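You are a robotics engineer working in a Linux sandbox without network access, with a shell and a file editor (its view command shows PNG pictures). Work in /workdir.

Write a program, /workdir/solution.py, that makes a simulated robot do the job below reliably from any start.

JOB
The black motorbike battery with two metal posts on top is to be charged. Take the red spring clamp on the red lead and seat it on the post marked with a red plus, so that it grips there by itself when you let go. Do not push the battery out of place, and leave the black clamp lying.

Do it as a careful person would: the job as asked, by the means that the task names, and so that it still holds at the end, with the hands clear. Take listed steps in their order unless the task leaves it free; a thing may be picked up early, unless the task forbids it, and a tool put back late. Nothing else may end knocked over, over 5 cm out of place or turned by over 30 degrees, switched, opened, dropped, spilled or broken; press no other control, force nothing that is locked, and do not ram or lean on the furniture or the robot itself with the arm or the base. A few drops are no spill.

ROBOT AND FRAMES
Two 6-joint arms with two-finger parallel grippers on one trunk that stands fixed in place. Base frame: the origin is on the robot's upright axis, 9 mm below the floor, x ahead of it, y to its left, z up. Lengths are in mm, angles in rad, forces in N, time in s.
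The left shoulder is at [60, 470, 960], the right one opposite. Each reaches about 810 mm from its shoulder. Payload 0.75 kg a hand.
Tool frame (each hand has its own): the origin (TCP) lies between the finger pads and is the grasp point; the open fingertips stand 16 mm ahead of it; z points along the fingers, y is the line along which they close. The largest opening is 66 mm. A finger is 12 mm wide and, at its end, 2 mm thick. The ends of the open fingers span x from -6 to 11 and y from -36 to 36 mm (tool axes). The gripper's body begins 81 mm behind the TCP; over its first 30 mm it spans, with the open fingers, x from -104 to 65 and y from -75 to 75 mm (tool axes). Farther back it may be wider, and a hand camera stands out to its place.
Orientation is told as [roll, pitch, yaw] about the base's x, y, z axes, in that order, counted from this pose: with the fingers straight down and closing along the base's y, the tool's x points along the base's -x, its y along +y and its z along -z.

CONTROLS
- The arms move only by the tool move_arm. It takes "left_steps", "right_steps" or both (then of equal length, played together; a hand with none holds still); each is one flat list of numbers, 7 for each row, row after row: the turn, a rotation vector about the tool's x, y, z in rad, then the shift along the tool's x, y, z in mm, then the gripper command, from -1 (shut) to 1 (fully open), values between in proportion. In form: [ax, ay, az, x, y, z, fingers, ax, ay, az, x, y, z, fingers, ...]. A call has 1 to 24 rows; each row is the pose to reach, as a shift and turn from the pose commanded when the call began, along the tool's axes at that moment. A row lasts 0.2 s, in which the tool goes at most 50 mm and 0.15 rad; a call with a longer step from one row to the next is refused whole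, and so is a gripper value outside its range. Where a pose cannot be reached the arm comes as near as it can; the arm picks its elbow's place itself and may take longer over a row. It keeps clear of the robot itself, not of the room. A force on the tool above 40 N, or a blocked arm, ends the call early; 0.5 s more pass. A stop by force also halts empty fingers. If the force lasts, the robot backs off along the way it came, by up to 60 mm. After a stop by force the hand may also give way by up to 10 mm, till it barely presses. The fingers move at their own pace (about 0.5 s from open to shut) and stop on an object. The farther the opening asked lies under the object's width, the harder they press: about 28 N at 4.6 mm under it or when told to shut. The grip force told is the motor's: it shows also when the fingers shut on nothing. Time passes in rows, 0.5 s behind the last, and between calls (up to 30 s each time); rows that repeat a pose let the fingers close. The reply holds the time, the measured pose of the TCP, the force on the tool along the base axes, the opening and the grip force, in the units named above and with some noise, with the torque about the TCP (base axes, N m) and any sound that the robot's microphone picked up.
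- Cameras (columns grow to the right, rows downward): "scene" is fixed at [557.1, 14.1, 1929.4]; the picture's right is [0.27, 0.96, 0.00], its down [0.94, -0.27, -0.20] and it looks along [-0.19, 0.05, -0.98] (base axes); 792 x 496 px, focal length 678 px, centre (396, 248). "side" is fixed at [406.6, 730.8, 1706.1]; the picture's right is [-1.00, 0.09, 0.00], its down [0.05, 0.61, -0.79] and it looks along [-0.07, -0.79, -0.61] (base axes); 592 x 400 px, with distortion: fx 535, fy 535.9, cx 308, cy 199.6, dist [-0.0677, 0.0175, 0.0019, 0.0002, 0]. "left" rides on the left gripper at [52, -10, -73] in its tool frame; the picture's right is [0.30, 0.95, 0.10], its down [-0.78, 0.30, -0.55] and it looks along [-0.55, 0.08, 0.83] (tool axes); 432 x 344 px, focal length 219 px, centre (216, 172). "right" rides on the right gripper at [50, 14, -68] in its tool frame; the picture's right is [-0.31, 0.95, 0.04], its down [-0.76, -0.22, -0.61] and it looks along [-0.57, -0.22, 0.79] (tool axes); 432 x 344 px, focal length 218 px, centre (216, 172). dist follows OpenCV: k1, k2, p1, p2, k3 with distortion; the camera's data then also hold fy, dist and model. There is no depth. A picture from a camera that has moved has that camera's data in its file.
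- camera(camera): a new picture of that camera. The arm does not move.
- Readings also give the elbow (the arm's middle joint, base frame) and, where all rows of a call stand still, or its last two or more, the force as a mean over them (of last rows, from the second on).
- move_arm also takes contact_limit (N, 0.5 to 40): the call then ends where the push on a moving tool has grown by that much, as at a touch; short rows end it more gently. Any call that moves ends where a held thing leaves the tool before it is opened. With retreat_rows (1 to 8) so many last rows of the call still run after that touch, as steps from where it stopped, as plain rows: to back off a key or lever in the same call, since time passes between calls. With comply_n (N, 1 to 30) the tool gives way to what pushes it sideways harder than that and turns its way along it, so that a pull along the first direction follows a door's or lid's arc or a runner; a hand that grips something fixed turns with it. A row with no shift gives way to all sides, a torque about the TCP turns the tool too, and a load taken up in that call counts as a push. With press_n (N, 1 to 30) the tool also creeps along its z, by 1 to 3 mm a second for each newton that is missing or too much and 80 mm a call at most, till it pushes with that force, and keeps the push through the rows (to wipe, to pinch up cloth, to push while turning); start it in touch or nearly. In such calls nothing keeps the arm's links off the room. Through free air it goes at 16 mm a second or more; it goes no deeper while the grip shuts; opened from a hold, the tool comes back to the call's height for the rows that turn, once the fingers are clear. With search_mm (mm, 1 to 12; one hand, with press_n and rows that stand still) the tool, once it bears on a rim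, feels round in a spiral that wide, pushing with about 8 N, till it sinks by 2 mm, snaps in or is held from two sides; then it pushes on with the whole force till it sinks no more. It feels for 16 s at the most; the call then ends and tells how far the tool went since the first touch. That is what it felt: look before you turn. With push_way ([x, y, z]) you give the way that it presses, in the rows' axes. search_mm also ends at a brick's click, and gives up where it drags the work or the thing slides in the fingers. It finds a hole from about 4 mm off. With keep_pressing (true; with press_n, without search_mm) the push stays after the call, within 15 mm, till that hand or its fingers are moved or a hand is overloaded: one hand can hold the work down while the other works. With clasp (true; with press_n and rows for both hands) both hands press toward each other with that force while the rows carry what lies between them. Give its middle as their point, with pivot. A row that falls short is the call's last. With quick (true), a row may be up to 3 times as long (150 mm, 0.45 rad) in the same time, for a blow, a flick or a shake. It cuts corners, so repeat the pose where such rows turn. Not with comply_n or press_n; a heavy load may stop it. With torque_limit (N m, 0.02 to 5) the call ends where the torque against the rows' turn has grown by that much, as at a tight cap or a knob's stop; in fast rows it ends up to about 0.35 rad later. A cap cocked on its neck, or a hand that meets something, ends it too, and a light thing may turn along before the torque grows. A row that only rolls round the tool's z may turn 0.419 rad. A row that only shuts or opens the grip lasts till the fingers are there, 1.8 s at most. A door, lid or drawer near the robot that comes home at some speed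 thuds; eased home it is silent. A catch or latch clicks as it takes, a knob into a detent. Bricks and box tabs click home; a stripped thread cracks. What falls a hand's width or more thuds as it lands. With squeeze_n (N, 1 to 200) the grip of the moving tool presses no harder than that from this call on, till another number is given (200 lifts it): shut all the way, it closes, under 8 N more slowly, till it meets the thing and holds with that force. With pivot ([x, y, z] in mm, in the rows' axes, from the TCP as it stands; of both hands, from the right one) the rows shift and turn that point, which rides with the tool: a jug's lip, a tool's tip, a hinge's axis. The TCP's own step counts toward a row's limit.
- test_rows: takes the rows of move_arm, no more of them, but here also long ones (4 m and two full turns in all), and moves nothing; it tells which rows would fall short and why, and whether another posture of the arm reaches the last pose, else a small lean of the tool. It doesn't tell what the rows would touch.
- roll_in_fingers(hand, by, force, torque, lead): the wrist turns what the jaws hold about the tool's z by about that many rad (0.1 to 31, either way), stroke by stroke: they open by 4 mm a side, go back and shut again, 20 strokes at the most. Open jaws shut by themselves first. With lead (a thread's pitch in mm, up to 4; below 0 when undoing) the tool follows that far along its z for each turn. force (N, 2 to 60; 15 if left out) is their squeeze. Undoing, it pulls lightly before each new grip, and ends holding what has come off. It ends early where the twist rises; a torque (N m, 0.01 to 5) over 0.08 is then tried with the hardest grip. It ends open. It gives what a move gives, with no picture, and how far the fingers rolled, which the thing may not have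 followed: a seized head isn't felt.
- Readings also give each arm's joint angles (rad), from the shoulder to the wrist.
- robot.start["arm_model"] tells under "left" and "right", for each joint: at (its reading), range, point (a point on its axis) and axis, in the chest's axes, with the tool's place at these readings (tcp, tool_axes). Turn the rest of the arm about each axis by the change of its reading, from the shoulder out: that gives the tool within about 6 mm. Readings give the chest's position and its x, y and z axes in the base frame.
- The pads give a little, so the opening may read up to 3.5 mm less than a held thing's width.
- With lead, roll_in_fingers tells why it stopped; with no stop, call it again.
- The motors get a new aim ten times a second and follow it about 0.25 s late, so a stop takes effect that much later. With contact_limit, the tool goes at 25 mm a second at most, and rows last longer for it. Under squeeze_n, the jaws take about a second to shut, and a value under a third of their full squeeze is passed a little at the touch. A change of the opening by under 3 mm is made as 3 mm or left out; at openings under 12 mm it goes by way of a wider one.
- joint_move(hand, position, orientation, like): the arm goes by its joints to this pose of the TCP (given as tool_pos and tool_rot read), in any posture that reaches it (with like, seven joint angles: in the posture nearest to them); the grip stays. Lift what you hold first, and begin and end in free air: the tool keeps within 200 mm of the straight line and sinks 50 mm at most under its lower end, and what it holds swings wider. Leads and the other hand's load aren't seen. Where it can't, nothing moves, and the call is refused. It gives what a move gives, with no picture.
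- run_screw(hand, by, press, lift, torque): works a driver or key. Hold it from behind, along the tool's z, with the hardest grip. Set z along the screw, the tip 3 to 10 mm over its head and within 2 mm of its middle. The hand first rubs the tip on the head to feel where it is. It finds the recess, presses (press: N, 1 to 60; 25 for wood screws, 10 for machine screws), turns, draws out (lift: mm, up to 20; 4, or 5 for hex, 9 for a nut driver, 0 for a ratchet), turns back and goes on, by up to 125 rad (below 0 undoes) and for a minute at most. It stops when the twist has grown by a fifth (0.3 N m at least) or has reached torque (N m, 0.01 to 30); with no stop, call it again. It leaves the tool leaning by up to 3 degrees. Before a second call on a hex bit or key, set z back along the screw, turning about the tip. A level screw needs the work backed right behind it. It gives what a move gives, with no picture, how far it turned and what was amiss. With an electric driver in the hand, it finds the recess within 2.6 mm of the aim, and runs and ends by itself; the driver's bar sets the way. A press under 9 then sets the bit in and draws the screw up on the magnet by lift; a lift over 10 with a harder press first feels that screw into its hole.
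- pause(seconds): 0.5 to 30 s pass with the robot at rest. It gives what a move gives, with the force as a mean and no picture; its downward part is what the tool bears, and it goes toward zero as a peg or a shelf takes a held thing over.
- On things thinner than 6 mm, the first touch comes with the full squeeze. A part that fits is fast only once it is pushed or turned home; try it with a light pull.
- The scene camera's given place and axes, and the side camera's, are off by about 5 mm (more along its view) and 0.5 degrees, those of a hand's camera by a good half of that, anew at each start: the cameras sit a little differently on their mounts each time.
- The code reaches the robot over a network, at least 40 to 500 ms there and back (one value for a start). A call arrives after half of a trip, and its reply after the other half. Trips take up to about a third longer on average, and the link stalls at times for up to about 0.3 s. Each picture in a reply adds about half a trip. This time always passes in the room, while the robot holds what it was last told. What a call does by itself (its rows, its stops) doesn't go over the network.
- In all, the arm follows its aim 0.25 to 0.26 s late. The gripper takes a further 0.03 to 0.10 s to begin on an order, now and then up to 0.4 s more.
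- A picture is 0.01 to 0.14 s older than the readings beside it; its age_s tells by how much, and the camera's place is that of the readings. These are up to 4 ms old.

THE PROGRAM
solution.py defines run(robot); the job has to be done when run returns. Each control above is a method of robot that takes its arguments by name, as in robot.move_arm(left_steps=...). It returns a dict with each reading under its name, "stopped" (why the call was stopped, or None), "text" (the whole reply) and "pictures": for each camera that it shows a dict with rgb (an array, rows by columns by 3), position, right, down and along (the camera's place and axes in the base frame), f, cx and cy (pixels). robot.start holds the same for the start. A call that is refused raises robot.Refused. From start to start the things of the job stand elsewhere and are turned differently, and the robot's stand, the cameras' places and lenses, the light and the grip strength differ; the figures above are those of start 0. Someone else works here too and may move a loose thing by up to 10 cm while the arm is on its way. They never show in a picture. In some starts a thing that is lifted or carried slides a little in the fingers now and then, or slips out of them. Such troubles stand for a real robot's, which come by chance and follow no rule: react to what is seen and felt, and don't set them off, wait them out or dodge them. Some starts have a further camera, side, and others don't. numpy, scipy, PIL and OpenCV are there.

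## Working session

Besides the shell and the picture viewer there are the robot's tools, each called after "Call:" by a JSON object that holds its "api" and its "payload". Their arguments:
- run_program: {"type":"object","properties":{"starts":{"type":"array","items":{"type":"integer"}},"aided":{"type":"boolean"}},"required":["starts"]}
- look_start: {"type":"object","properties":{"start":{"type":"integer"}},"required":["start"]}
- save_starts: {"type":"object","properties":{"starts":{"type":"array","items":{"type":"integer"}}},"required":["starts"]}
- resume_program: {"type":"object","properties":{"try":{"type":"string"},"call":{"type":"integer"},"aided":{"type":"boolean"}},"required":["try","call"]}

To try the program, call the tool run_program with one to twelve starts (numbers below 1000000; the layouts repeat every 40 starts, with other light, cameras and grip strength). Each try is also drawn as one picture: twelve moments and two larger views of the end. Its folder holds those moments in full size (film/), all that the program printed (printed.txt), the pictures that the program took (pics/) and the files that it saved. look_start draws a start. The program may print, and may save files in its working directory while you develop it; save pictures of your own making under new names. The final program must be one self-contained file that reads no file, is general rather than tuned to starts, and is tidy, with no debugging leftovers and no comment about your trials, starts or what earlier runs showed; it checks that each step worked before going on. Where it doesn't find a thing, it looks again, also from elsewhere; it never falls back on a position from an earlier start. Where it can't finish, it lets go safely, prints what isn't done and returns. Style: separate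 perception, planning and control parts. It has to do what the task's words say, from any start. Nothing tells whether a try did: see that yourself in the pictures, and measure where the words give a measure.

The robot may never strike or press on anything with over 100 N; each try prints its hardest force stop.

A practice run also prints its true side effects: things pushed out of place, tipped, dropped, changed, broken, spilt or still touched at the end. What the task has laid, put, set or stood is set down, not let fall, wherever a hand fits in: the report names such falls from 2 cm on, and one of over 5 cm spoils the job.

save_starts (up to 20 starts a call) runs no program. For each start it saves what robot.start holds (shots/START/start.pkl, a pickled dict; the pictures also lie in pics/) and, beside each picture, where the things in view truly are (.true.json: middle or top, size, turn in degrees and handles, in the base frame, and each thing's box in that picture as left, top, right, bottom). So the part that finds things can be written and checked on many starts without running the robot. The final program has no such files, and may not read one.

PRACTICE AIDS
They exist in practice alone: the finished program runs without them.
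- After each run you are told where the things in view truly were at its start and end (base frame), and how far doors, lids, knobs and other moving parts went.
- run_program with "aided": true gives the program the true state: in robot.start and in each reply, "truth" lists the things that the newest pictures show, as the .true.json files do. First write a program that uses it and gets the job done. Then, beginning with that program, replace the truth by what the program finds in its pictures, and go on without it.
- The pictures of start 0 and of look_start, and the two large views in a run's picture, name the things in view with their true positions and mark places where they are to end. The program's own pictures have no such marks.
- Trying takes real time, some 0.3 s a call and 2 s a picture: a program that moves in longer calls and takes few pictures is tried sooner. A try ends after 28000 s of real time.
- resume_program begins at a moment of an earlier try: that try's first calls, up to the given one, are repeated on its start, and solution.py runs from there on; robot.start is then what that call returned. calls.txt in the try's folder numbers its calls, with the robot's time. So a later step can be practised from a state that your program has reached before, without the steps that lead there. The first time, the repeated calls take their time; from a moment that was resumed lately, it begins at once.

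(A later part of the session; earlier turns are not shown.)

Call:
{"api": "run_program", "payload": {"starts": [231,151,191], "aided": true}}

```text
start 231: the program ran to its end; ended at 321 s after 148 calls; force stops 1, the hardest at 40 N; side effects: none; picture: runs/052_start231/film.png
truly, at the start (base frame, mm): charging clamp middle [389.0, 149.0, 888.0], turned -80.0 degrees; motorbike battery middle [403.0, 43.0, 924.0], turned 91.0 degrees; charging clamp middle [383.0, 257.0, 888.0], turned -87.0 degrees; clean spark plug middle [466.0, -511.0, 890.0], turned 14.0 degrees; black charging lead middle [500.0, 337.0, 884.0]; sooty spark plug middle [542.0, -527.0, 890.0], turned -33.0 degrees; battery pack middle [441.0, -241.0, 907.0], turned -83.0 degrees; red charging lead middle [572.0, 105.0, 884.0]; charger mode dial middle [667.0, 116.0, 966.0], turned to 0.0 degrees (shut 0.0, open 90.0); battery charger switch middle [663.0, 189.0, 938.0], turned to 0.0 degrees (shut 0.0, open 90.0); battery pack middle [566.0, -243.0, 907.0], turned -78.0 degrees
truly, at the end (base frame, mm): charging clamp middle [316.0, 98.0, 924.0], turned 88.0 degrees; motorbike battery middle [425.0, 40.0, 924.0], turned 88.0 degrees; clean spark plug middle [466.0, -511.0, 890.0], turned 14.0 degrees; charging clamp middle [383.0, 257.0, 888.0], turned -87.0 degrees; black charging lead middle [500.0, 337.0, 884.0]; sooty spark plug middle [542.0, -527.0, 890.0], turned -33.0 degrees; battery pack middle [441.0, -241.0, 907.0], turned -83.0 degrees
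truly, parts that move: charger mode dial turns from 0 (shut) to 90 (open) degrees: 0 at the start, 0 to 0 on the way, 0 at the end; battery charger switch turns from 0 (shut) to 90 (open) degrees: 0 at the start, 0 to 0 on the way, 0 at the end; electrics bench first drawer slides from 0 (shut) to 440 (open) mm: 0 at the start, 0 to 0 on the way, 0 at the end; electrics bench second drawer slides from 0 (shut) to 440 (open) mm: 0 at the start, 0 to 0 on the way, 0 at the end; electrics bench third drawer slides from 0 (shut) to 440 (open) mm: 56 at the start, 56 to 56 on the way, 56 at the end; tool pack charger switch turns from 0 (shut) to 90 (open) degrees: 0 at the start, 0 to 0 on the way, 0 at the end; spark plug tester switch turns from 0 (shut) to 90 (open) degrees: 0 at the start, 0 to 0 on the way, 0 at the end; spark plug tester hood turns from 0 (shut) to 100 (open) degrees: -0 at the start, -0 to -0 on the way, -0 at the end

start 151: the program ran to its end; ended at 130 s after 66 calls; force stops 0; side effects: none; picture: runs/052_start151/film.png
truly, at the start (base frame, mm): charging clamp middle [389.0, 149.0, 888.0], turned -80.0 degrees; motorbike battery middle [403.0, 43.0, 924.0], turned 91.0 degrees; charging clamp middle [383.0, 257.0, 888.0], turned -87.0 degrees; clean spark plug middle [466.0, -511.0, 890.0], turned 14.0 degrees; sooty spark plug middle [542.0, -527.0, 890.0], turned -33.0 degrees; battery pack middle [441.0, -241.0, 907.0], turned -83.0 degrees; black charging lead middle [500.0, 337.0, 884.0]; red charging lead middle [572.0, 105.0, 884.0]; battery pack middle [566.0, -243.0, 907.0], turned -78.0 degrees; charger mode dial middle [667.0, 116.0, 966.0], turned to 0.0 degrees (shut 0.0, open 90.0)
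truly, at the end (base frame, mm): charging clamp middle [296.0, 97.0, 924.0], turned 89.0 degrees; motorbike battery middle [407.0, 41.0, 924.0], turned 89.0 degrees; clean spark plug middle [466.0, -511.0, 890.0], turned 14.0 degrees; charging clamp middle [383.0, 257.0, 888.0], turned -87.0 degrees; black charging lead middle [500.0, 337.0, 884.0]; sooty spark plug middle [542.0, -527.0, 890.0], turned -33.0 degrees; battery pack middle [441.0, -241.0, 907.0], turned -83.0 degrees
truly, parts that move: charger mode dial turns from 0 (shut) to 90 (open) degrees: 0 at the start, 0 to 0 on the way, 0 at the end; battery charger switch turns from 0 (shut) to 90 (open) degrees: 0 at the start, 0 to 0 on the way, 0 at the end; electrics bench first drawer slides from 0 (shut) to 440 (open) mm: 0 at the start, 0 to 0 on the way, 0 at the end; electrics bench second drawer slides from 0 (shut) to 440 (open) mm: 0 at the start, 0 to 0 on the way, 0 at the end; electrics bench third drawer slides from 0 (shut) to 440 (open) mm: 56 at the start, 56 to 56 on the way, 56 at the end; tool pack charger switch turns from 0 (shut) to 90 (open) degrees: 0 at the start, 0 to 0 on the way, 0 at the end; spark plug tester switch turns from 0 (shut) to 90 (open) degrees: 0 at the start, 0 to 0 on the way, 0 at the end; spark plug tester hood turns from 0 (shut) to 100 (open) degrees: -0 at the start, -0 to -0 on the way, -0 at the end

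start 191: the program ran to its end; ended at 268 s after 109 calls; force stops 1, the hardest at 40 N; side effects: none; picture: runs/052_start191/film.png
truly, at the start (base frame, mm): charging clamp middle [389.0, 149.0, 888.0], turned -80.0 degrees; motorbike battery middle [403.0, 43.0, 924.0], turned 91.0 degrees; charging clamp middle [383.0, 257.0, 888.0], turned -87.0 degrees; battery pack middle [441.0, -241.0, 907.0], turned -83.0 degrees; black charging lead middle [500.0, 337.0, 884.0]; red charging lead middle [572.0, 105.0, 884.0]; battery pack middle [566.0, -243.0, 907.0], turned -78.0 degrees; charger mode dial middle [667.0, 116.0, 966.0], turned to 0.0 degrees (shut 0.0, open 90.0); battery charger switch middle [663.0, 189.0, 938.0], turned to 0.0 degrees (shut 0.0, open 90.0)
truly, at the end (base frame, mm): charging clamp middle [415.0, 198.0, 888.0], turned -69.0 degrees; motorbike battery middle [405.0, 42.0, 924.0], turned 90.0 degrees; charging clamp middle [383.0, 257.0, 888.0], turned -87.0 degrees; black charging lead middle [500.0, 337.0, 884.0]; red charging lead middle [576.0, 126.0, 884.0]; battery charger switch middle [663.0, 189.0, 938.0], turned to 0.0 degrees (shut 0.0, open 90.0); charger mode dial middle [667.0, 116.0, 966.0], turned to 0.0 degrees (shut 0.0, open 90.0); electrics bench first drawer middle [561.0, 97.0, 762.0], slid to 0.0 (shut 0.0, open 440.0); clean spark plug middle [466.0, -511.0, 890.0], turned 14.0 degrees; electrics bench second drawer middle [559.0, 97.0, 656.0], slid to 0.0 (shut 0.0, open 440.0); sooty spark plug middle [542.0, -527.0, 890.0], turned -33.0 degrees; battery pack middle [441.0, -241.0, 907.0], turned -83.0 degrees
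truly, parts that move: charger mode dial turns from 0 (shut) to 90 (open) degrees: 0 at the start, 0 to 0 on the way, 0 at the end; battery charger switch turns from 0 (shut) to 90 (open) degrees: 0 at the start, 0 to 0 on the way, 0 at the end; electrics bench first drawer slides from 0 (shut) to 440 (open) mm: 0 at the start, 0 to 0 on the way, 0 at the end; electrics bench second drawer slides from 0 (shut) to 440 (open) mm: 0 at the start, 0 to 0 on the way, 0 at the end; electrics bench third drawer slides from 0 (shut) to 440 (open) mm: 56 at the start, 56 to 56 on the way, 56 at the end; tool pack charger switch turns from 0 (shut) to 90 (open) degrees: 0 at the start, 0 to 0 on the way, 0 at the end; spark plug tester switch turns from 0 (shut) to 90 (open) degrees: 0 at the start, 0 to 0 on the way, 0 at the end; spark plug tester hood turns from 0 (shut) to 100 (open) degrees: -0 at the start, -0 to -0 on the way, -0 at the end
```

```bash
cd /workdir; for d in $(ls -d runs/* | tail -3); do echo $d; grep -E "bear_down|Setback|push_on>press|stopped|TOUCH|grips" $d/printed.txt | sed 's/e,w [^F]*//; s/gap.*  / /; s/>press//' | cut -c1-105 | head -26; done
```

```text
runs/052_start151
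28 r battery_held>bear_down 62.4 [433.2, 72.5, 982.0] F [-8.83, -11.19, 4.15]  
29 r battery_held>bear_down 64.4 [433.5, 72.7, 981.9] F [-2.06, -2.44, 14.03]  
30 r battery_held>bear_down 66.4 [433.6, 72.7, 981.9] F [1.88, 2.35, 20.78]  
31 r battery_held>bear_down 68.5 [433.6, 72.5, 981.9] F [-12.79, -15.12, 16.08]  
32 r battery_held>bear_down 70.5 [433.7, 72.6, 981.8] F [2.41, 2.64, 29.57]  
33 r battery_held>bear_down 72.5 [433.7, 72.3, 981.8] F [-15.48, -17.96, 24.75]  
TOUCH l true [0.2 1. ] drift [-0.4  0.6  0.7] tilts 91,90 yaws 90.0,91.0 at [403.0, 43.0, 924.0]
45 l push_on 88.7 [315.3, 97.2, 936.5] F [-18.87, 12.04, 3.55]  snap
46 l push_on 90.7 [315.2, 96.9, 936.7] F [-6.18, 10.13, 4.05]  
47 l push_on 92.7 [315.5, 97.1, 936.7] F [-16.18, 11.76, 1.24]  
49 l push_on 94.5 [315.6, 97.1, 936.7] F [-22.34, 13.6, -1.79]  
51 l push_on 96.3 [317.8, 97.2, 936.6] F [-22.16, 9.22, 0.86]  
53 l push_on 98.0 [319.8, 97.5, 936.8] F [-22.14, 4.46, -1.41]  
55 l push_on 99.8 [320.7, 97.9, 936.5] F [-21.4, 3.11, -2.39]  
57 l push_on 103.0 [320.8, 97.5, 936.7] F [2.41, 5.73, 0.74]  
The red clamp grips the plus post.
runs/052_start191
28 r battery_held>bear_down 71.5 [436.5, 74.2, 982.3] F [4.16, 6.56, 9.25]  
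29 r battery_held>bear_down 73.6 [436.6, 74.3, 982.2] F [6.21, 7.23, 16.04]  
30 r battery_held>bear_down 75.7 [436.7, 74.2, 982.2] F [3.42, 3.59, 19.03]  
31 r battery_held>bear_down 77.9 [436.7, 74.1, 982.2] F [2.51, 4.63, 22.99]  
32 r battery_held>bear_down 80.1 [436.8, 74.1, 982.2] F [5.59, 7.51, 29.45]  
TOUCH l true [1.2 0. ] drift [-0.3 -0.1  0.8] tilts 90,90 yaws 90.0,91.0 at [403.0, 43.0, 924.0]
44 l push_on 98.5 [318.1, 98.9, 945.3] F [-17.93, 9.1, 2.51]  
45 l push_on 100.3 [319.3, 99.5, 945.1] F [-22.38, 11.46, -0.72]  
46 l push_on 101.9 [319.3, 99.5, 945.1] F [-26.31, 12.77, -1.88]  
47 l push_on 104.4 [319.0, 99.3, 945.1] F [-3.75, 4.06, 2.99]  
TOUCH l true [-0.8  3. ] drift [0.3 0.7 0.6] tilts 90,90 yaws 90.0,90.0 at [404.0, 43.0, 924.0]
57 l push_on 120.3 [322.1, 99.0, 943.8] F [-21.42, 13.29, -1.43]  
58 l push_on 122.0 [324.1, 97.6, 944.9] F [-14.66, 3.75, 2.63] gap 20.9 stopped in row 4 (right hand): th
Setback: the left arm: stopped in row 4 (right hand): the force on the tool passed its limit at 40 N (the
75 r battery_held>bear_down 171.7 [439.0, 73.1, 981.8] F [-5.19, -6.94, 10.58]  
76 r battery_held>bear_down 173.8 [439.0, 73.1, 981.8] F [-14.54, -18.34, 9.48]  
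77 r battery_held>bear_down 175.9 [439.1, 73.1, 981.8] F [-12.88, -16.08, 14.44]  
78 r battery_held>bear_down 178.1 [439.2, 73.1, 981.8] F [-15.84, -19.21, 18.3]  
Setback: the left wrist would have to swing right round.
Setback: the clamp has shifted too far between the fingers.
runs/052_start231
30 r battery_held>bear_down 65.0 [433.1, 74.1, 981.2] F [-7.12, -7.16, 5.96]  
31 r battery_held>bear_down 67.1 [433.3, 74.2, 981.2] F [-14.61, -16.71, 9.34]  
32 r battery_held>bear_down 69.2 [433.3, 74.1, 981.2] F [-8.92, -9.34, 14.9]  
33 r battery_held>bear_down 71.2 [433.4, 74.1, 981.1] F [-12.86, -15.12, 18.72]  
34 r battery_held>bear_down 73.3 [433.5, 74.1, 981.1] F [-11.46, -12.95, 23.33]  
35 r battery_held>bear_down 75.3 [433.5, 74.0, 981.1] F [-20.46, -23.09, 22.49]  
TOUCH l true [0.1 0. ] drift [ 0.5 -0.   0.1] tilts 90,90 yaws 91.0,92.0 at [403.0, 40.0, 924.0]
47 l push_on 93.2 [319.2, 92.1, 937.8] F [-20.88, 13.89, 0.55]  
48 l push_on 94.7 [319.2, 92.1, 937.7] F [-25.43, 16.4, -0.15]  
49 l push_on 95.9 [318.5, 92.0, 937.7] F [-1.8, 1.9, 1.1] gap 20.9 stopped in row 3 (right hand): the for
Setback: the left arm: stopped in row 3 (right hand): the force on the tool passed its limit at 40 N (the
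66 r battery_held>bear_down 143.4 [432.9, 67.5, 982.1] F [-5.71, -6.59, 4.42]  
67 r battery_held>bear_down 145.5 [433.0, 67.6, 982.0] F [-14.71, -17.96, 5.45]  
68 r battery_held>bear_down 147.6 [433.1, 67.6, 982.0] F [-7.87, -9.05, 12.22]  
69 r battery_held>bear_down 149.6 [433.1, 67.5, 982.0] F [-12.33, -14.7, 14.42]  
70 r battery_held>bear_down 151.7 [433.3, 67.6, 981.9] F [-12.8, -16.11, 19.44]  
71 r battery_held>bear_down 153.8 [433.4, 67.6, 981.9] F [-17.02, -21.16, 22.16]  
Setback: the left wrist would have to swing right round.
99 r battery_held>bear_down 231.2 [437.1, 69.3, 981.2] F [-7.42, -6.35, 8.89]  
100 r battery_held>bear_down 233.3 [436.1, 68.5, 981.5] F [-11.47, -11.69, 11.65]  
101 r battery_held>bear_down 235.3 [437.1, 68.7, 981.2] F [-7.9, -10.49, 18.72]  
102 r battery_held>bear_down 237.4 [436.7, 69.1, 981.2] F [-12.91, -14.53, 22.54]  
103 r battery_held>bear_down 239.5 [436.1, 69.7, 981.3] F [-13.1, -13.79, 27.6]  
TOUCH l true [-0.8  0. ] drift [-0.  -0.3 -0.1] tilts 90,90 yaws 91.0,91.0 at [406.0, 39.0, 924.0]
115 l push_on 257.1 [318.4, 88.2, 936.8] F [-19.32, 12.18, -0.43]  
116 l push_on 258.8 [319.4, 88.0, 936.8] F [-20.42, 9.3, 1.45]  
```

```bash
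cd /workdir && ls -d runs/* | tail -3 && wc -l src/*.py && cat src/90_job.py
```

```text
runs/052_start151
runs/052_start191
runs/052_start231
  129 src/10_geometry.py
  125 src/20_shapes.py
  230 src/30_fit.py
  146 src/35_find.py
  351 src/50_plan.py
  144 src/70_control.py
  386 src/90_job.py
 1511 total
# ==================================================================================================
# The job
# ==================================================================================================


@dataclass
class Hold:
    """The clamp in a hand, with its pose in that hand's tool frame."""
    arm: Arm
    grasp: Grasp
    pose: np.ndarray

    @property
    def lost(self):
        return self.arm.opening < JAW_THICKNESS - 2

    def follow(self, view, slide):
        """Take in a view from the holding hand; tells whether it showed the clamp."""
        found = find_held(view, self.pose, slide, 0.015 if self.grasp.on_jaw else 0.1)
        if found:
            self.pose = inverse(view.tool) @ found.pose
        return found is not None

    def look(self, slide=1.5):
        """Take a view from the holding hand, and make sure that the hold is still sound."""
        if self.lost:
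            raise Setback('the clamp slipped out of the fingers')
        view = self.arm.camera.look()
        if not self.follow(view, slide):
            raise Unfit('the clamp is not to be seen between the fingers')
        pads_from_end = moved(inverse(self.pose), PAD)[2]
        if abs(tilt_of(self.pose) - self.grasp.tilt) > 0.45 or pads_from_end < 2:
            raise Unfit('the clamp has shifted too far between the fingers')
        view.blockers += placed(CLAMP, view.tool @ self.pose)
        return view


class Job:
    ATTEMPTS = 12

    def __init__(self, robot):
        self.robot = robot
        self.arms = left, right = [Arm(robot, side) for side in ('left', 'right')]
        left.other, right.other = right, left
        self.battery = self.clamp = self.first_place = self.hold = self.seated = None
        self.lead_caught, self.yaws_tried = False, []

    # ---- Getting about ----

    def free_arms(self):
        return [self.hold.arm.other] if self.hold else self.arms

    def obstacles(self, arm):
        found = [hand_hull(arm.other.tool)]
        if self.battery is not None:
            found += [bench_under(self.battery), *placed(BATTERY, self.battery)]
        if self.seated is not None:
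            found += placed(CLAMP, self.seated)
        return found

    def travel(self, arm, tool):
        points = hand_points(FULL_OPENING)
        if arm not in self.free_arms():
            points = np.vstack([points, corners_of(CLAMP, self.hold.pose)])
        start = arm.kinematics.joints(arm.command)
        arm.glide(*route(arm.kinematics, start, arm.posture(tool), points, self.obstacles(arm)))

    def park(self, arm, waist=0.0):
        if apart(arm.tool, arm.kinematics.aloft(waist))[0] > 80:
            self.travel(arm, arm.kinematics.aloft(waist))

    # ---- Looking ----

    def fixed_views(self):
        return (take_view(self.robot, camera) for camera in ('scene', 'side')
                if camera in self.robot.start['pictures'])

    def all_views(self):
        """Views from the fixed cameras and the free hands, the arms in one place after another."""
        for inward in (0, 0.8, -0.6):
            for arm in self.free_arms():
                self.park(arm, -inward if arm.side == 'left' else inward)
            yield from self.fixed_views()
            yield from (arm.camera.look() for arm in self.free_arms())

    def locate_battery(self, views):
        """Look for the battery near where it was or, at first, standing or lying anywhere."""
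        poses, radius = [self.battery], 300
        if self.battery is None:
            ahead, radius = np.add(self.robot.start['chest position'], (450, 0, -80)), 850
            poses = [pose(resting, ahead - Z * bench_level(pose(resting)))
                     for resting in (UPRIGHT, ON_BACK, ON_FRONT)]
        for view in views:
            for expected in poses:
                if found := find_battery(view, expected, radius):
                    battery = levelled(found.pose, expected[:3, :3])
                    if self.battery is None:
                        self.lead_caught = stands_on_lead(view, battery)
                    self.battery = battery
                    return True
        return False

    def locate_clamp(self, views):
        """Look for the red clamp on the bench around the battery, and on top of it."""
        x, y, top = top_middle(self.battery)
        for view in views:
            for level, radius in ((bench_level(self.battery), 600), (top, 150)):
                expected = pose(LYING, (x, y, level + JAW_THICKNESS / 2))
                if found := find(view, CLAMP, LYING, expected, radius):
                    self.clamp = levelled(found.pose, LYING)
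                    return True
        return False

    def stands_on_post(self):
        guess = Estimate(self.seated, spread(3, 0.06))
        return any(best_fit(view, CLAMP, [guess.loosened(0, 0.005, view.pose)], FAIR)
                   for view in self.fixed_views())

    def survey(self):
        if not self.locate_battery(self.all_views()):
            raise Setback('the battery is not to be seen')
        if not self.locate_clamp(self.all_views()):
            raise Setback('the red clamp is not to be seen')
        if self.first_place is None:
            self.first_place = self.clamp

    # ---- Taking hold and letting go ----

    def approach(self, arm, grasp, clamp):
        """Bring the open hand before the clamp's expected pose and find the clamp from there."""
        self.travel(arm, arm.kinematics.drawn_in(clamp @ grasp.short_by(150)))
        view = arm.camera.look()
        found = find(view, CLAMP, LYING, clamp, 180)
        if not found:
            raise Setback('the clamp is not where it was')
        return Track(CLAMP, found, view.tool)

    @staticmethod
    def take_hold(arm, grasp, track):
        """Close in on the clamp step by step, looking after each, and shut the fingers on it."""
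        arm.set_opening(grasp.opening)
        for short, tolerance in ((70, 20), (25, 2.5), (0, 3), (0, 2), (0, 2)):
            target = track.pose @ grasp.short_by(short)
            arm.settle(arm.kinematics.drawn_in(target) if short > 50 else target, tolerance)
            if not track.update(arm.camera.look()):
                raise Setback('lost sight of the clamp')
            miss = moved(inverse(track.pose) @ track.tool, FINGERTIP) - moved(grasp.pose, FINGERTIP)
            if np.all(np.abs(miss) < (2, 4, 1.5)):
                break
        arm.set_opening(0)
        return Hold(arm, grasp, inverse(track.tool) @ track.pose)

    def lift(self):
        """Lift the clamp a little, so that it squares up between the pads, and then clear."""
        arm, start = self.hold.arm, self.hold.arm.command
        arm.glide(arm.posture(shifted(start, 25 * Z)), pace=10)
        if not self.hold.grasp.fits(arm.opening):
            self.hold = None
            arm.glide(arm.posture(start), pace=10)
            raise Setback('the fingers did not close on the clamp as meant')
        self.hold.look(2.5)
        arm.glide(plan_lift(arm.kinematics, arm.command, self.first_place, self.battery))

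    @staticmethod
    def let_go(arm, opening=FULL_OPENING):
        arm.set_opening(opening)
        back = shifted(arm.tool, -70 * arm.tool[:3, 2] + 20 * Z)
        elbow = np.clip(arm.kinematics.joints(arm.tool)[2] - 0.25, 0.3, 0.55)
        arm.glide(arm.posture(arm.kinematics.drawn_in(back, elbow)), pace=10)

    # ---- Steps ----

    def pick_up(self):
        """Take up the clamp, planning anew if it or the battery has moved in the meantime."""
        self.survey()
        for _ in range(3):
            plan = plan_pick_up(self.arms, self.clamp, self.battery)
            if plan is None:
                raise Setback('neither hand can reach the clamp')
            arm, grasp = plan
            self.park(arm.other)
            track, battery = self.approach(arm, grasp, self.clamp), self.battery
            self.locate_battery(self.fixed_views())
            if np.any(apart(self.clamp, track.pose) > (45, 0.3)):
                self.clamp = levelled(track.pose, LYING)
            elif np.all(apart(self.battery, battery) < (15, 0.15)):
                self.hold = self.take_hold(arm, grasp, track)
                self.lift()
                return
        raise Setback('the things keep changing place')

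    def short_of_lead(self):
        """Whether the lead may not reach: it is caught under the battery and the clamp has far to
        go from there, or seating it keeps failing."""
        to_post = moved(self.battery, POST_TOP) - far_corner(self.battery)
        far_to_go = norm(to_post[:2]) > 2 * POST_TOP[0] or not self.hold.grasp.on_jaw
        failures = len(self.yaws_tried)
        return failures > 1 or self.lead_caught and (far_to_go or failures > 0)

    def draw_slack(self):
        """Pull the lead steeply up from under the battery, and come back."""
        hold, arm, here = self.hold, self.hold.arm, self.hold.arm.command
        hold.look(2.5)
        if pull := plan_pull(arm.kinematics, here, hold.pose, self.first_place, self.battery):
            start, end = pull
            self.travel(arm, arm.kinematics.tool(start))
            with suppress(Setback):  # a lead that holds fast only ends the pull early
                arm.glide(end, pace=8)
            arm.glide(start)
            self.travel(arm, here)

    def hand_over(self, grasp):
        """Hold the clamp upright for the other hand to take it with this grasp."""
        given, taker = self.hold, self.hold.arm.other
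        _, where = plan_handover(given.arm.kinematics, taker.kinematics, given.pose, grasp,
                                 self.first_place, self.battery)
        if where is None:
            raise Unfit('the clamp cannot be handed over')
        self.travel(given.arm, where @ HALF_TURN @ inverse(given.pose))
        where = given.look(4).tool @ given.pose @ HALF_TURN
        taken = self.take_hold(taker, grasp, self.approach(taker, grasp, where))
        if not grasp.fits(taker.opening):
            raise Setback('the other hand did not get hold of the clamp')
        self.hold = taken
        self.let_go(given.arm)

    def get_seating_hold(self):
        """Pass the clamp between the hands until the hold suits the post; returns the yaw at
        which to seat it."""
        for _ in range(3):
            hold, other = self.hold, self.hold.arm.other
            self.park(other)
            hold.look(2.5 if hold.grasp.on_jaw else 4)
            seater, grasp = other, BEST_GRASP
            if hold.grasp.on_jaw:
                _, yaw = plan_seat(hold.arm.kinematics, hold.pose, self.battery, self.yaws_tried)
                if yaw is not None:
                    return yaw
                seater, grasp = hold.arm, HANDLE_GRASP
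            if plan_seat(seater.kinematics, inverse(BEST_GRASP.pose), self.battery)[1] is None:
                break
            self.hand_over(grasp)
        raise Unfit('the post cannot be reached with this hold')

    def find_post(self, yaw):
        """Bring the lid into the holding hand's view and start following it."""
        arm = self.hold.arm
        for pitch in (0.8, 0.6, 1.0):
            self.travel(arm, plan_view(arm.kinematics, arm.camera, self.hold.pose, self.battery,
                                       yaw, pitch))
            view = self.hold.look(2.5)
            if found := find(view, BATTERY, UPRIGHT, self.battery, 180):
                if np.any(apart(found.pose, self.battery) > (50, 0.3)):
                    self.battery = levelled(found.pose, self.battery[:3, :3])
                    break
                return Track(BATTERY, found, view.tool)
        raise Setback('the battery is not where it was')

    def line_up(self, track, yaw, from_afar):
        """Hover over the post, looking down on it steeply at first and with the clamp upright at
        last. Returns the tool's pose, as the readings have it, with the jaw on the post's top."""
        hold, arm, unseen = self.hold, self.hold.arm, 0
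        flattest = min(0.3, tilt_of(hold.pose) + 0.1)
        hovers = [(0.62, 45), (0.55, 10)] if from_afar else []
        hovers += [(pitch, 2) for pitch in np.arange(0.38, flattest, -0.17)] + [(-np.inf, 0)] * 3
        for pitch, stand_off in hovers:
            hover = plan_hover(arm.camera, hold.pose, on_post(track.pose, yaw), pitch, stand_off)
            hover = arm.kinematics.drawn_in(hover, 0.5 if stand_off else 0.2)
            arm.settle(hover, 4 + stand_off / 3, self.battery[:3, 2])
            unseen = 0 if track.update(hold.look()) else unseen + 1
            if unseen > 1:
                raise Setback('lost sight of the post')
            miss = inverse(on_post(track.pose, yaw)) @ track.tool @ hold.pose
            if not stand_off and norm(miss[:2, 3]) < 4 and angle_between(miss[:3, 2], Z) < 0.05:
                break
        return shifted(track.tool, -on_post(self.battery, yaw)[:3, :3] @ miss[:3, 3])

    def push_on(self, contact, hardest):
        """Push along the post harder and harder, unless the jaw sinks past it; tells whether the
        clamp snapped on."""
        arm, up, force = self.hold.arm, self.battery[:3, 2], 6.0
        arm.heard = ''
        contact = arm.land(contact, force, up)
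        while 'snap' not in arm.heard and max(force, norm(arm.force)) < hardest - 1:
            force += np.clip(0.7 * (hardest - norm(arm.force)), 1, 6)
            arm.press(contact, -force * up)
            if (contact - arm.tool)[:3, 3] @ up > 9:
                break
        arm.press(contact, 0 * up)
        return 'snap' in arm.heard

    @contextmanager
    def battery_held(self, seat):
        """A lying battery would slide away from the push, so the free hand bears on it."""
        if self.battery[2, 2] > 0.5:
            yield
            return
        arm = self.hold.arm.other
        tool = plan_hold_down(arm.kinematics, self.battery, seat @ inverse(self.hold.pose))
        if tool is None:
            raise Unfit('the lying battery cannot be held down')
        high, low = (arm.kinematics.tool(raised(arm.posture(tool), by)) for by in (0.08, 0.03))
        arm.set_opening(0)
        self.travel(arm, high)
        try:
            arm.settle(low, 15)
            arm.bear_down(30)
            yield
        finally:
            arm.glide(arm.posture(high), pace=10)
            self.park(arm)

    def seat(self, yaw):
        self.yaws_tried.append(yaw)
        track, seat = self.find_post(yaw), on_post(self.battery, yaw)
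        with self.battery_held(seat):
            for count, (offset, hardest) in enumerate(plan_pushes()):
                contact = self.line_up(track, yaw, from_afar=count == 0)
                if self.push_on(shifted(contact, seat[:3, :3] @ offset), hardest):
                    self.seated = seat
                    return
        raise Unfit('the clamp did not snap on')

    def release(self):
        """Let go, take the hand away, and see that the clamp stays on the post."""
        arm = self.hold.arm
        track = Track(CLAMP, Estimate(arm.tool @ self.hold.pose, spread(3, 0.08)), arm.tool)
        self.hold = None
        self.let_go(arm)
        seen = track.update(arm.camera.look())
        self.park(arm)
        if not (seen or self.stands_on_post()):
            self.seated = None
            raise Setback('the clamp did not stay on the post')

    def put_down(self):
        hold, arm = self.hold, self.hold.arm
        hold.follow(arm.camera.look(), 2.5)
        way = plan_put_down(arm.kinematics, hold.pose, self.first_place, self.battery)
        if way is None:
            raise Setback('there is no place to lay the clamp')
        self.travel(arm, arm.kinematics.drawn_in(shifted(way[0], 90 * Z)))
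        arm.touch_down(way)
        self.hold = None
        self.let_go(arm, hold.grasp.opening)

    def recover(self, setback):
        """Get to where an attempt can begin: a sound hold or none, and the free fingers open."""
        if self.hold and self.hold.lost:
            self.hold = None
        for arm in self.free_arms():
            if arm.fingers < 1:
                self.let_go(arm, max(arm.opening, BEST_GRASP.opening))
                arm.set_opening(FULL_OPENING)
        if self.hold and isinstance(setback, Unfit):
            self.put_down()

    def attempt(self):
        if not self.hold:
            self.pick_up()
        if self.short_of_lead():
            self.draw_slack()
        self.locate_battery(self.fixed_views())
        self.seat(self.get_seating_hold())
        self.release()

    def run(self):
        setback = None
        for _ in range(self.ATTEMPTS):
            try:
                self.recover(setback)
                self.attempt()
                print('The red clamp grips the plus post.')
                return
            except Setback as latest:
                setback = latest
                print(f'Setback: {setback}.')
        try:
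            self.recover(Unfit())
        except Setback as latest:
            print(f'Setback: {latest}.')
        print('Not done: the red clamp is not seated on the plus post.')


def run(robot):
    Job(robot).run()
```

```bash
cd /workdir && cat src/70_control.py
```

```text
# ==================================================================================================
# Control
# ==================================================================================================


class Setback(Exception):
    """A step did not work out."""


class Unfit(Setback):
    """The job cannot be done with the present hold on the clamp."""


class Arm:
    """Moves one arm. Its joints are soft and stick, so exact poses are always entered from the
    same side, with the command set off by what the readings show to be missing."""
    STIFFNESS = np.array([150, 145, 300, 50, 50, 20]) * 1000.0  # N mm / rad
    STICKING = np.array([0.012, 0.045, 0.025, 0.015, 0.015, 0.015])
    LIMITS = Kinematics.LOWEST - 0.1, Kinematics.HIGHEST + 0.04

    def __init__(self, robot, side):
        self.robot, self.side, self.other = robot, side, None
        self.kinematics = Kinematics(robot.start, side)
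        self.readings = robot.start
        self.command = self.tool
        self.fingers = 1.0
        self.offset = np.zeros(6)
        self.heard = ''
        self.camera = HandCamera(robot, self)

    @property
    def tool(self):
        axes = Rotation.from_euler('xyz', self.readings[self.side + '_tool_rot']).as_matrix()
        return pose(axes @ FINGERS_DOWN, self.readings[self.side + '_tool_pos'])

    @property
    def opening(self):
        return self.readings[self.side + '_finger_gap']

    @property
    def force(self):
        latest = self.readings[self.side + '_force']
        return np.array(self.readings.get(self.side + '_mean force', latest))

    def play(self, tools):
        """Command one pose a row."""
        for first in range(0, len(tools), 24):
            batch = tools[first:first + 24]
            steps = [inverse(self.command) @ tool for tool in batch]
            rows = np.ravel([[*turn_vector(step), *step[:3, 3], self.fingers] for step in steps])
            try:
                self.readings = self.robot.move_arm(**{self.side + '_steps': rows.tolist()})
            except self.robot.Refused as refusal:
                raise Setback(f'the {self.side} arm refused a move: {refusal}') from refusal
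            self.heard += str(self.readings.get('heard', ''))
            self.command = batch[-1]
            if self.readings['stopped']:  # a stop makes both arms hold where they are
                self.other.readings = self.readings
                self.other.command = self.other.tool
            if self.readings['stopped'] or np.any(apart(self.command, self.tool) > (120, 0.4)):
                self.command = self.tool
                raise Setback(f"the {self.side} arm: {self.readings['stopped'] or 'fell short'}")

    def glide(self, *postures, pace=25.0, rest=1):
        """Go through joint postures, at most pace mm a row, and rest for some rows."""
        here, path = self.kinematics.joints(self.command), []
        for there in np.clip(postures, *self.LIMITS):
            rates = np.array([self.kinematics.jacobian(joints) @ (there - here)
                              for joints in np.linspace(here, there, 5)])
            rows = max(norm(rates[:, :3]).max() / pace, norm(rates[:, 3:]).max() / 0.1)
            path.extend(np.linspace(here, there, int(rows) + 2)[1:])
            here = there
        self.play([self.kinematics.tool(joints) for joints in path + [here] * rest])

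    def posture(self, tool):
        joints = self.kinematics.joints(tool)
        if np.any(joints != np.clip(joints, *self.LIMITS)):
            raise Setback(f'the {self.side} arm cannot reach there')
        return joints

    def settle(self, tool, tolerance, up=Z):
        """Come down on a pose, again and again until the readings are within tolerance of it,
        easing off where something bears the hand. Any direction may serve as up."""
        goal = self.posture(tool)
        if np.abs(goal - self.kinematics.joints(self.command)).max() > np.pi:
            raise Setback(f'the {self.side} wrist would have to swing right round')
        rising, levers = self.kinematics.rising(goal, up), up @ self.kinematics.jacobian(goal)[:3]
        usual = up[2] * np.array([1, -1, -1, 0, 0, 0])
        run_up = 12 * rising + np.copysign(self.STICKING, rising + usual)
        for gain in (1.0, 0.7, 0.5, 0.5):
            aim = goal + self.offset
            self.glide(aim + run_up, aim + run_up, aim, pace=10)
            missing = goal - self.kinematics.joints(self.tool)
            relief = max(0, self.force @ up - 10) * levers / self.STIFFNESS
            self.offset = np.clip(self.offset + gain * missing + relief, -0.06, 0.06)
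            miss = (self.tool - tool)[:3, 3]
            if norm(miss + sideways(miss, up)) / 2 < tolerance:
                break

    def press(self, tool, force):
        """From settled just above a pose, bear on what is there with about this force."""
        goal = self.posture(tool)
        give = force @ self.kinematics.jacobian(goal)[:3] / self.STIFFNESS
        self.glide(goal + self.offset + give, pace=4, rest=3)

    def land(self, tool, force, up):
        """Come down lightly on what lies at a pose, and again while the readings show the tool to
        have landed beside it. Returns the pose last aimed at."""
        aim, beside = tool, np.zeros(3)
        for _ in range(3):
            aim = shifted(aim, -0.7 * beside)
            self.settle(shifted(aim, 5 * up), 1.2, up)
            self.press(aim, -force * up)
            beside = sideways((self.tool - tool)[:3, 3], up)
            if norm(beside) < 0.9 or 'snap' in self.heard:
                break
        return aim

    def bear_down(self, force):
        """Press ever harder on what is just under the hand, until this force is read. The elbow
        is left to yield, which keeps its friction steady in the readings."""
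        aim = self.kinematics.joints(self.command)
        step = 4 * self.kinematics.jacobian(aim)[2] / self.STIFFNESS * (1, 1, 0, 1, 1, 1)
        for count in range(2, 14):
            self.glide(aim - count * step, pace=4, rest=3)
            if norm(self.force) > force:
                break

    def touch_down(self, way):
        """Follow poses down to a little above the last, then feel for what bears the hand."""
        above = [shifted(tool, max(0, (way[-1] - tool)[2, 3] + 24) * Z) for tool in way]
        self.glide(*[self.posture(self.kinematics.drawn_in(tool, 0.3)) for tool in above], pace=10)
        self.settle(above[-1], 5)
        start = self.tool
        for depth in range(4, 50, 4):
            self.press(shifted(start, -depth * Z), 0 * Z)
            if (start - self.tool)[2, 3] < depth - 7:
                break

    def set_opening(self, opening):
        self.fingers = 2 * opening / FULL_OPENING - 1
        self.play([self.command] * 4)
```

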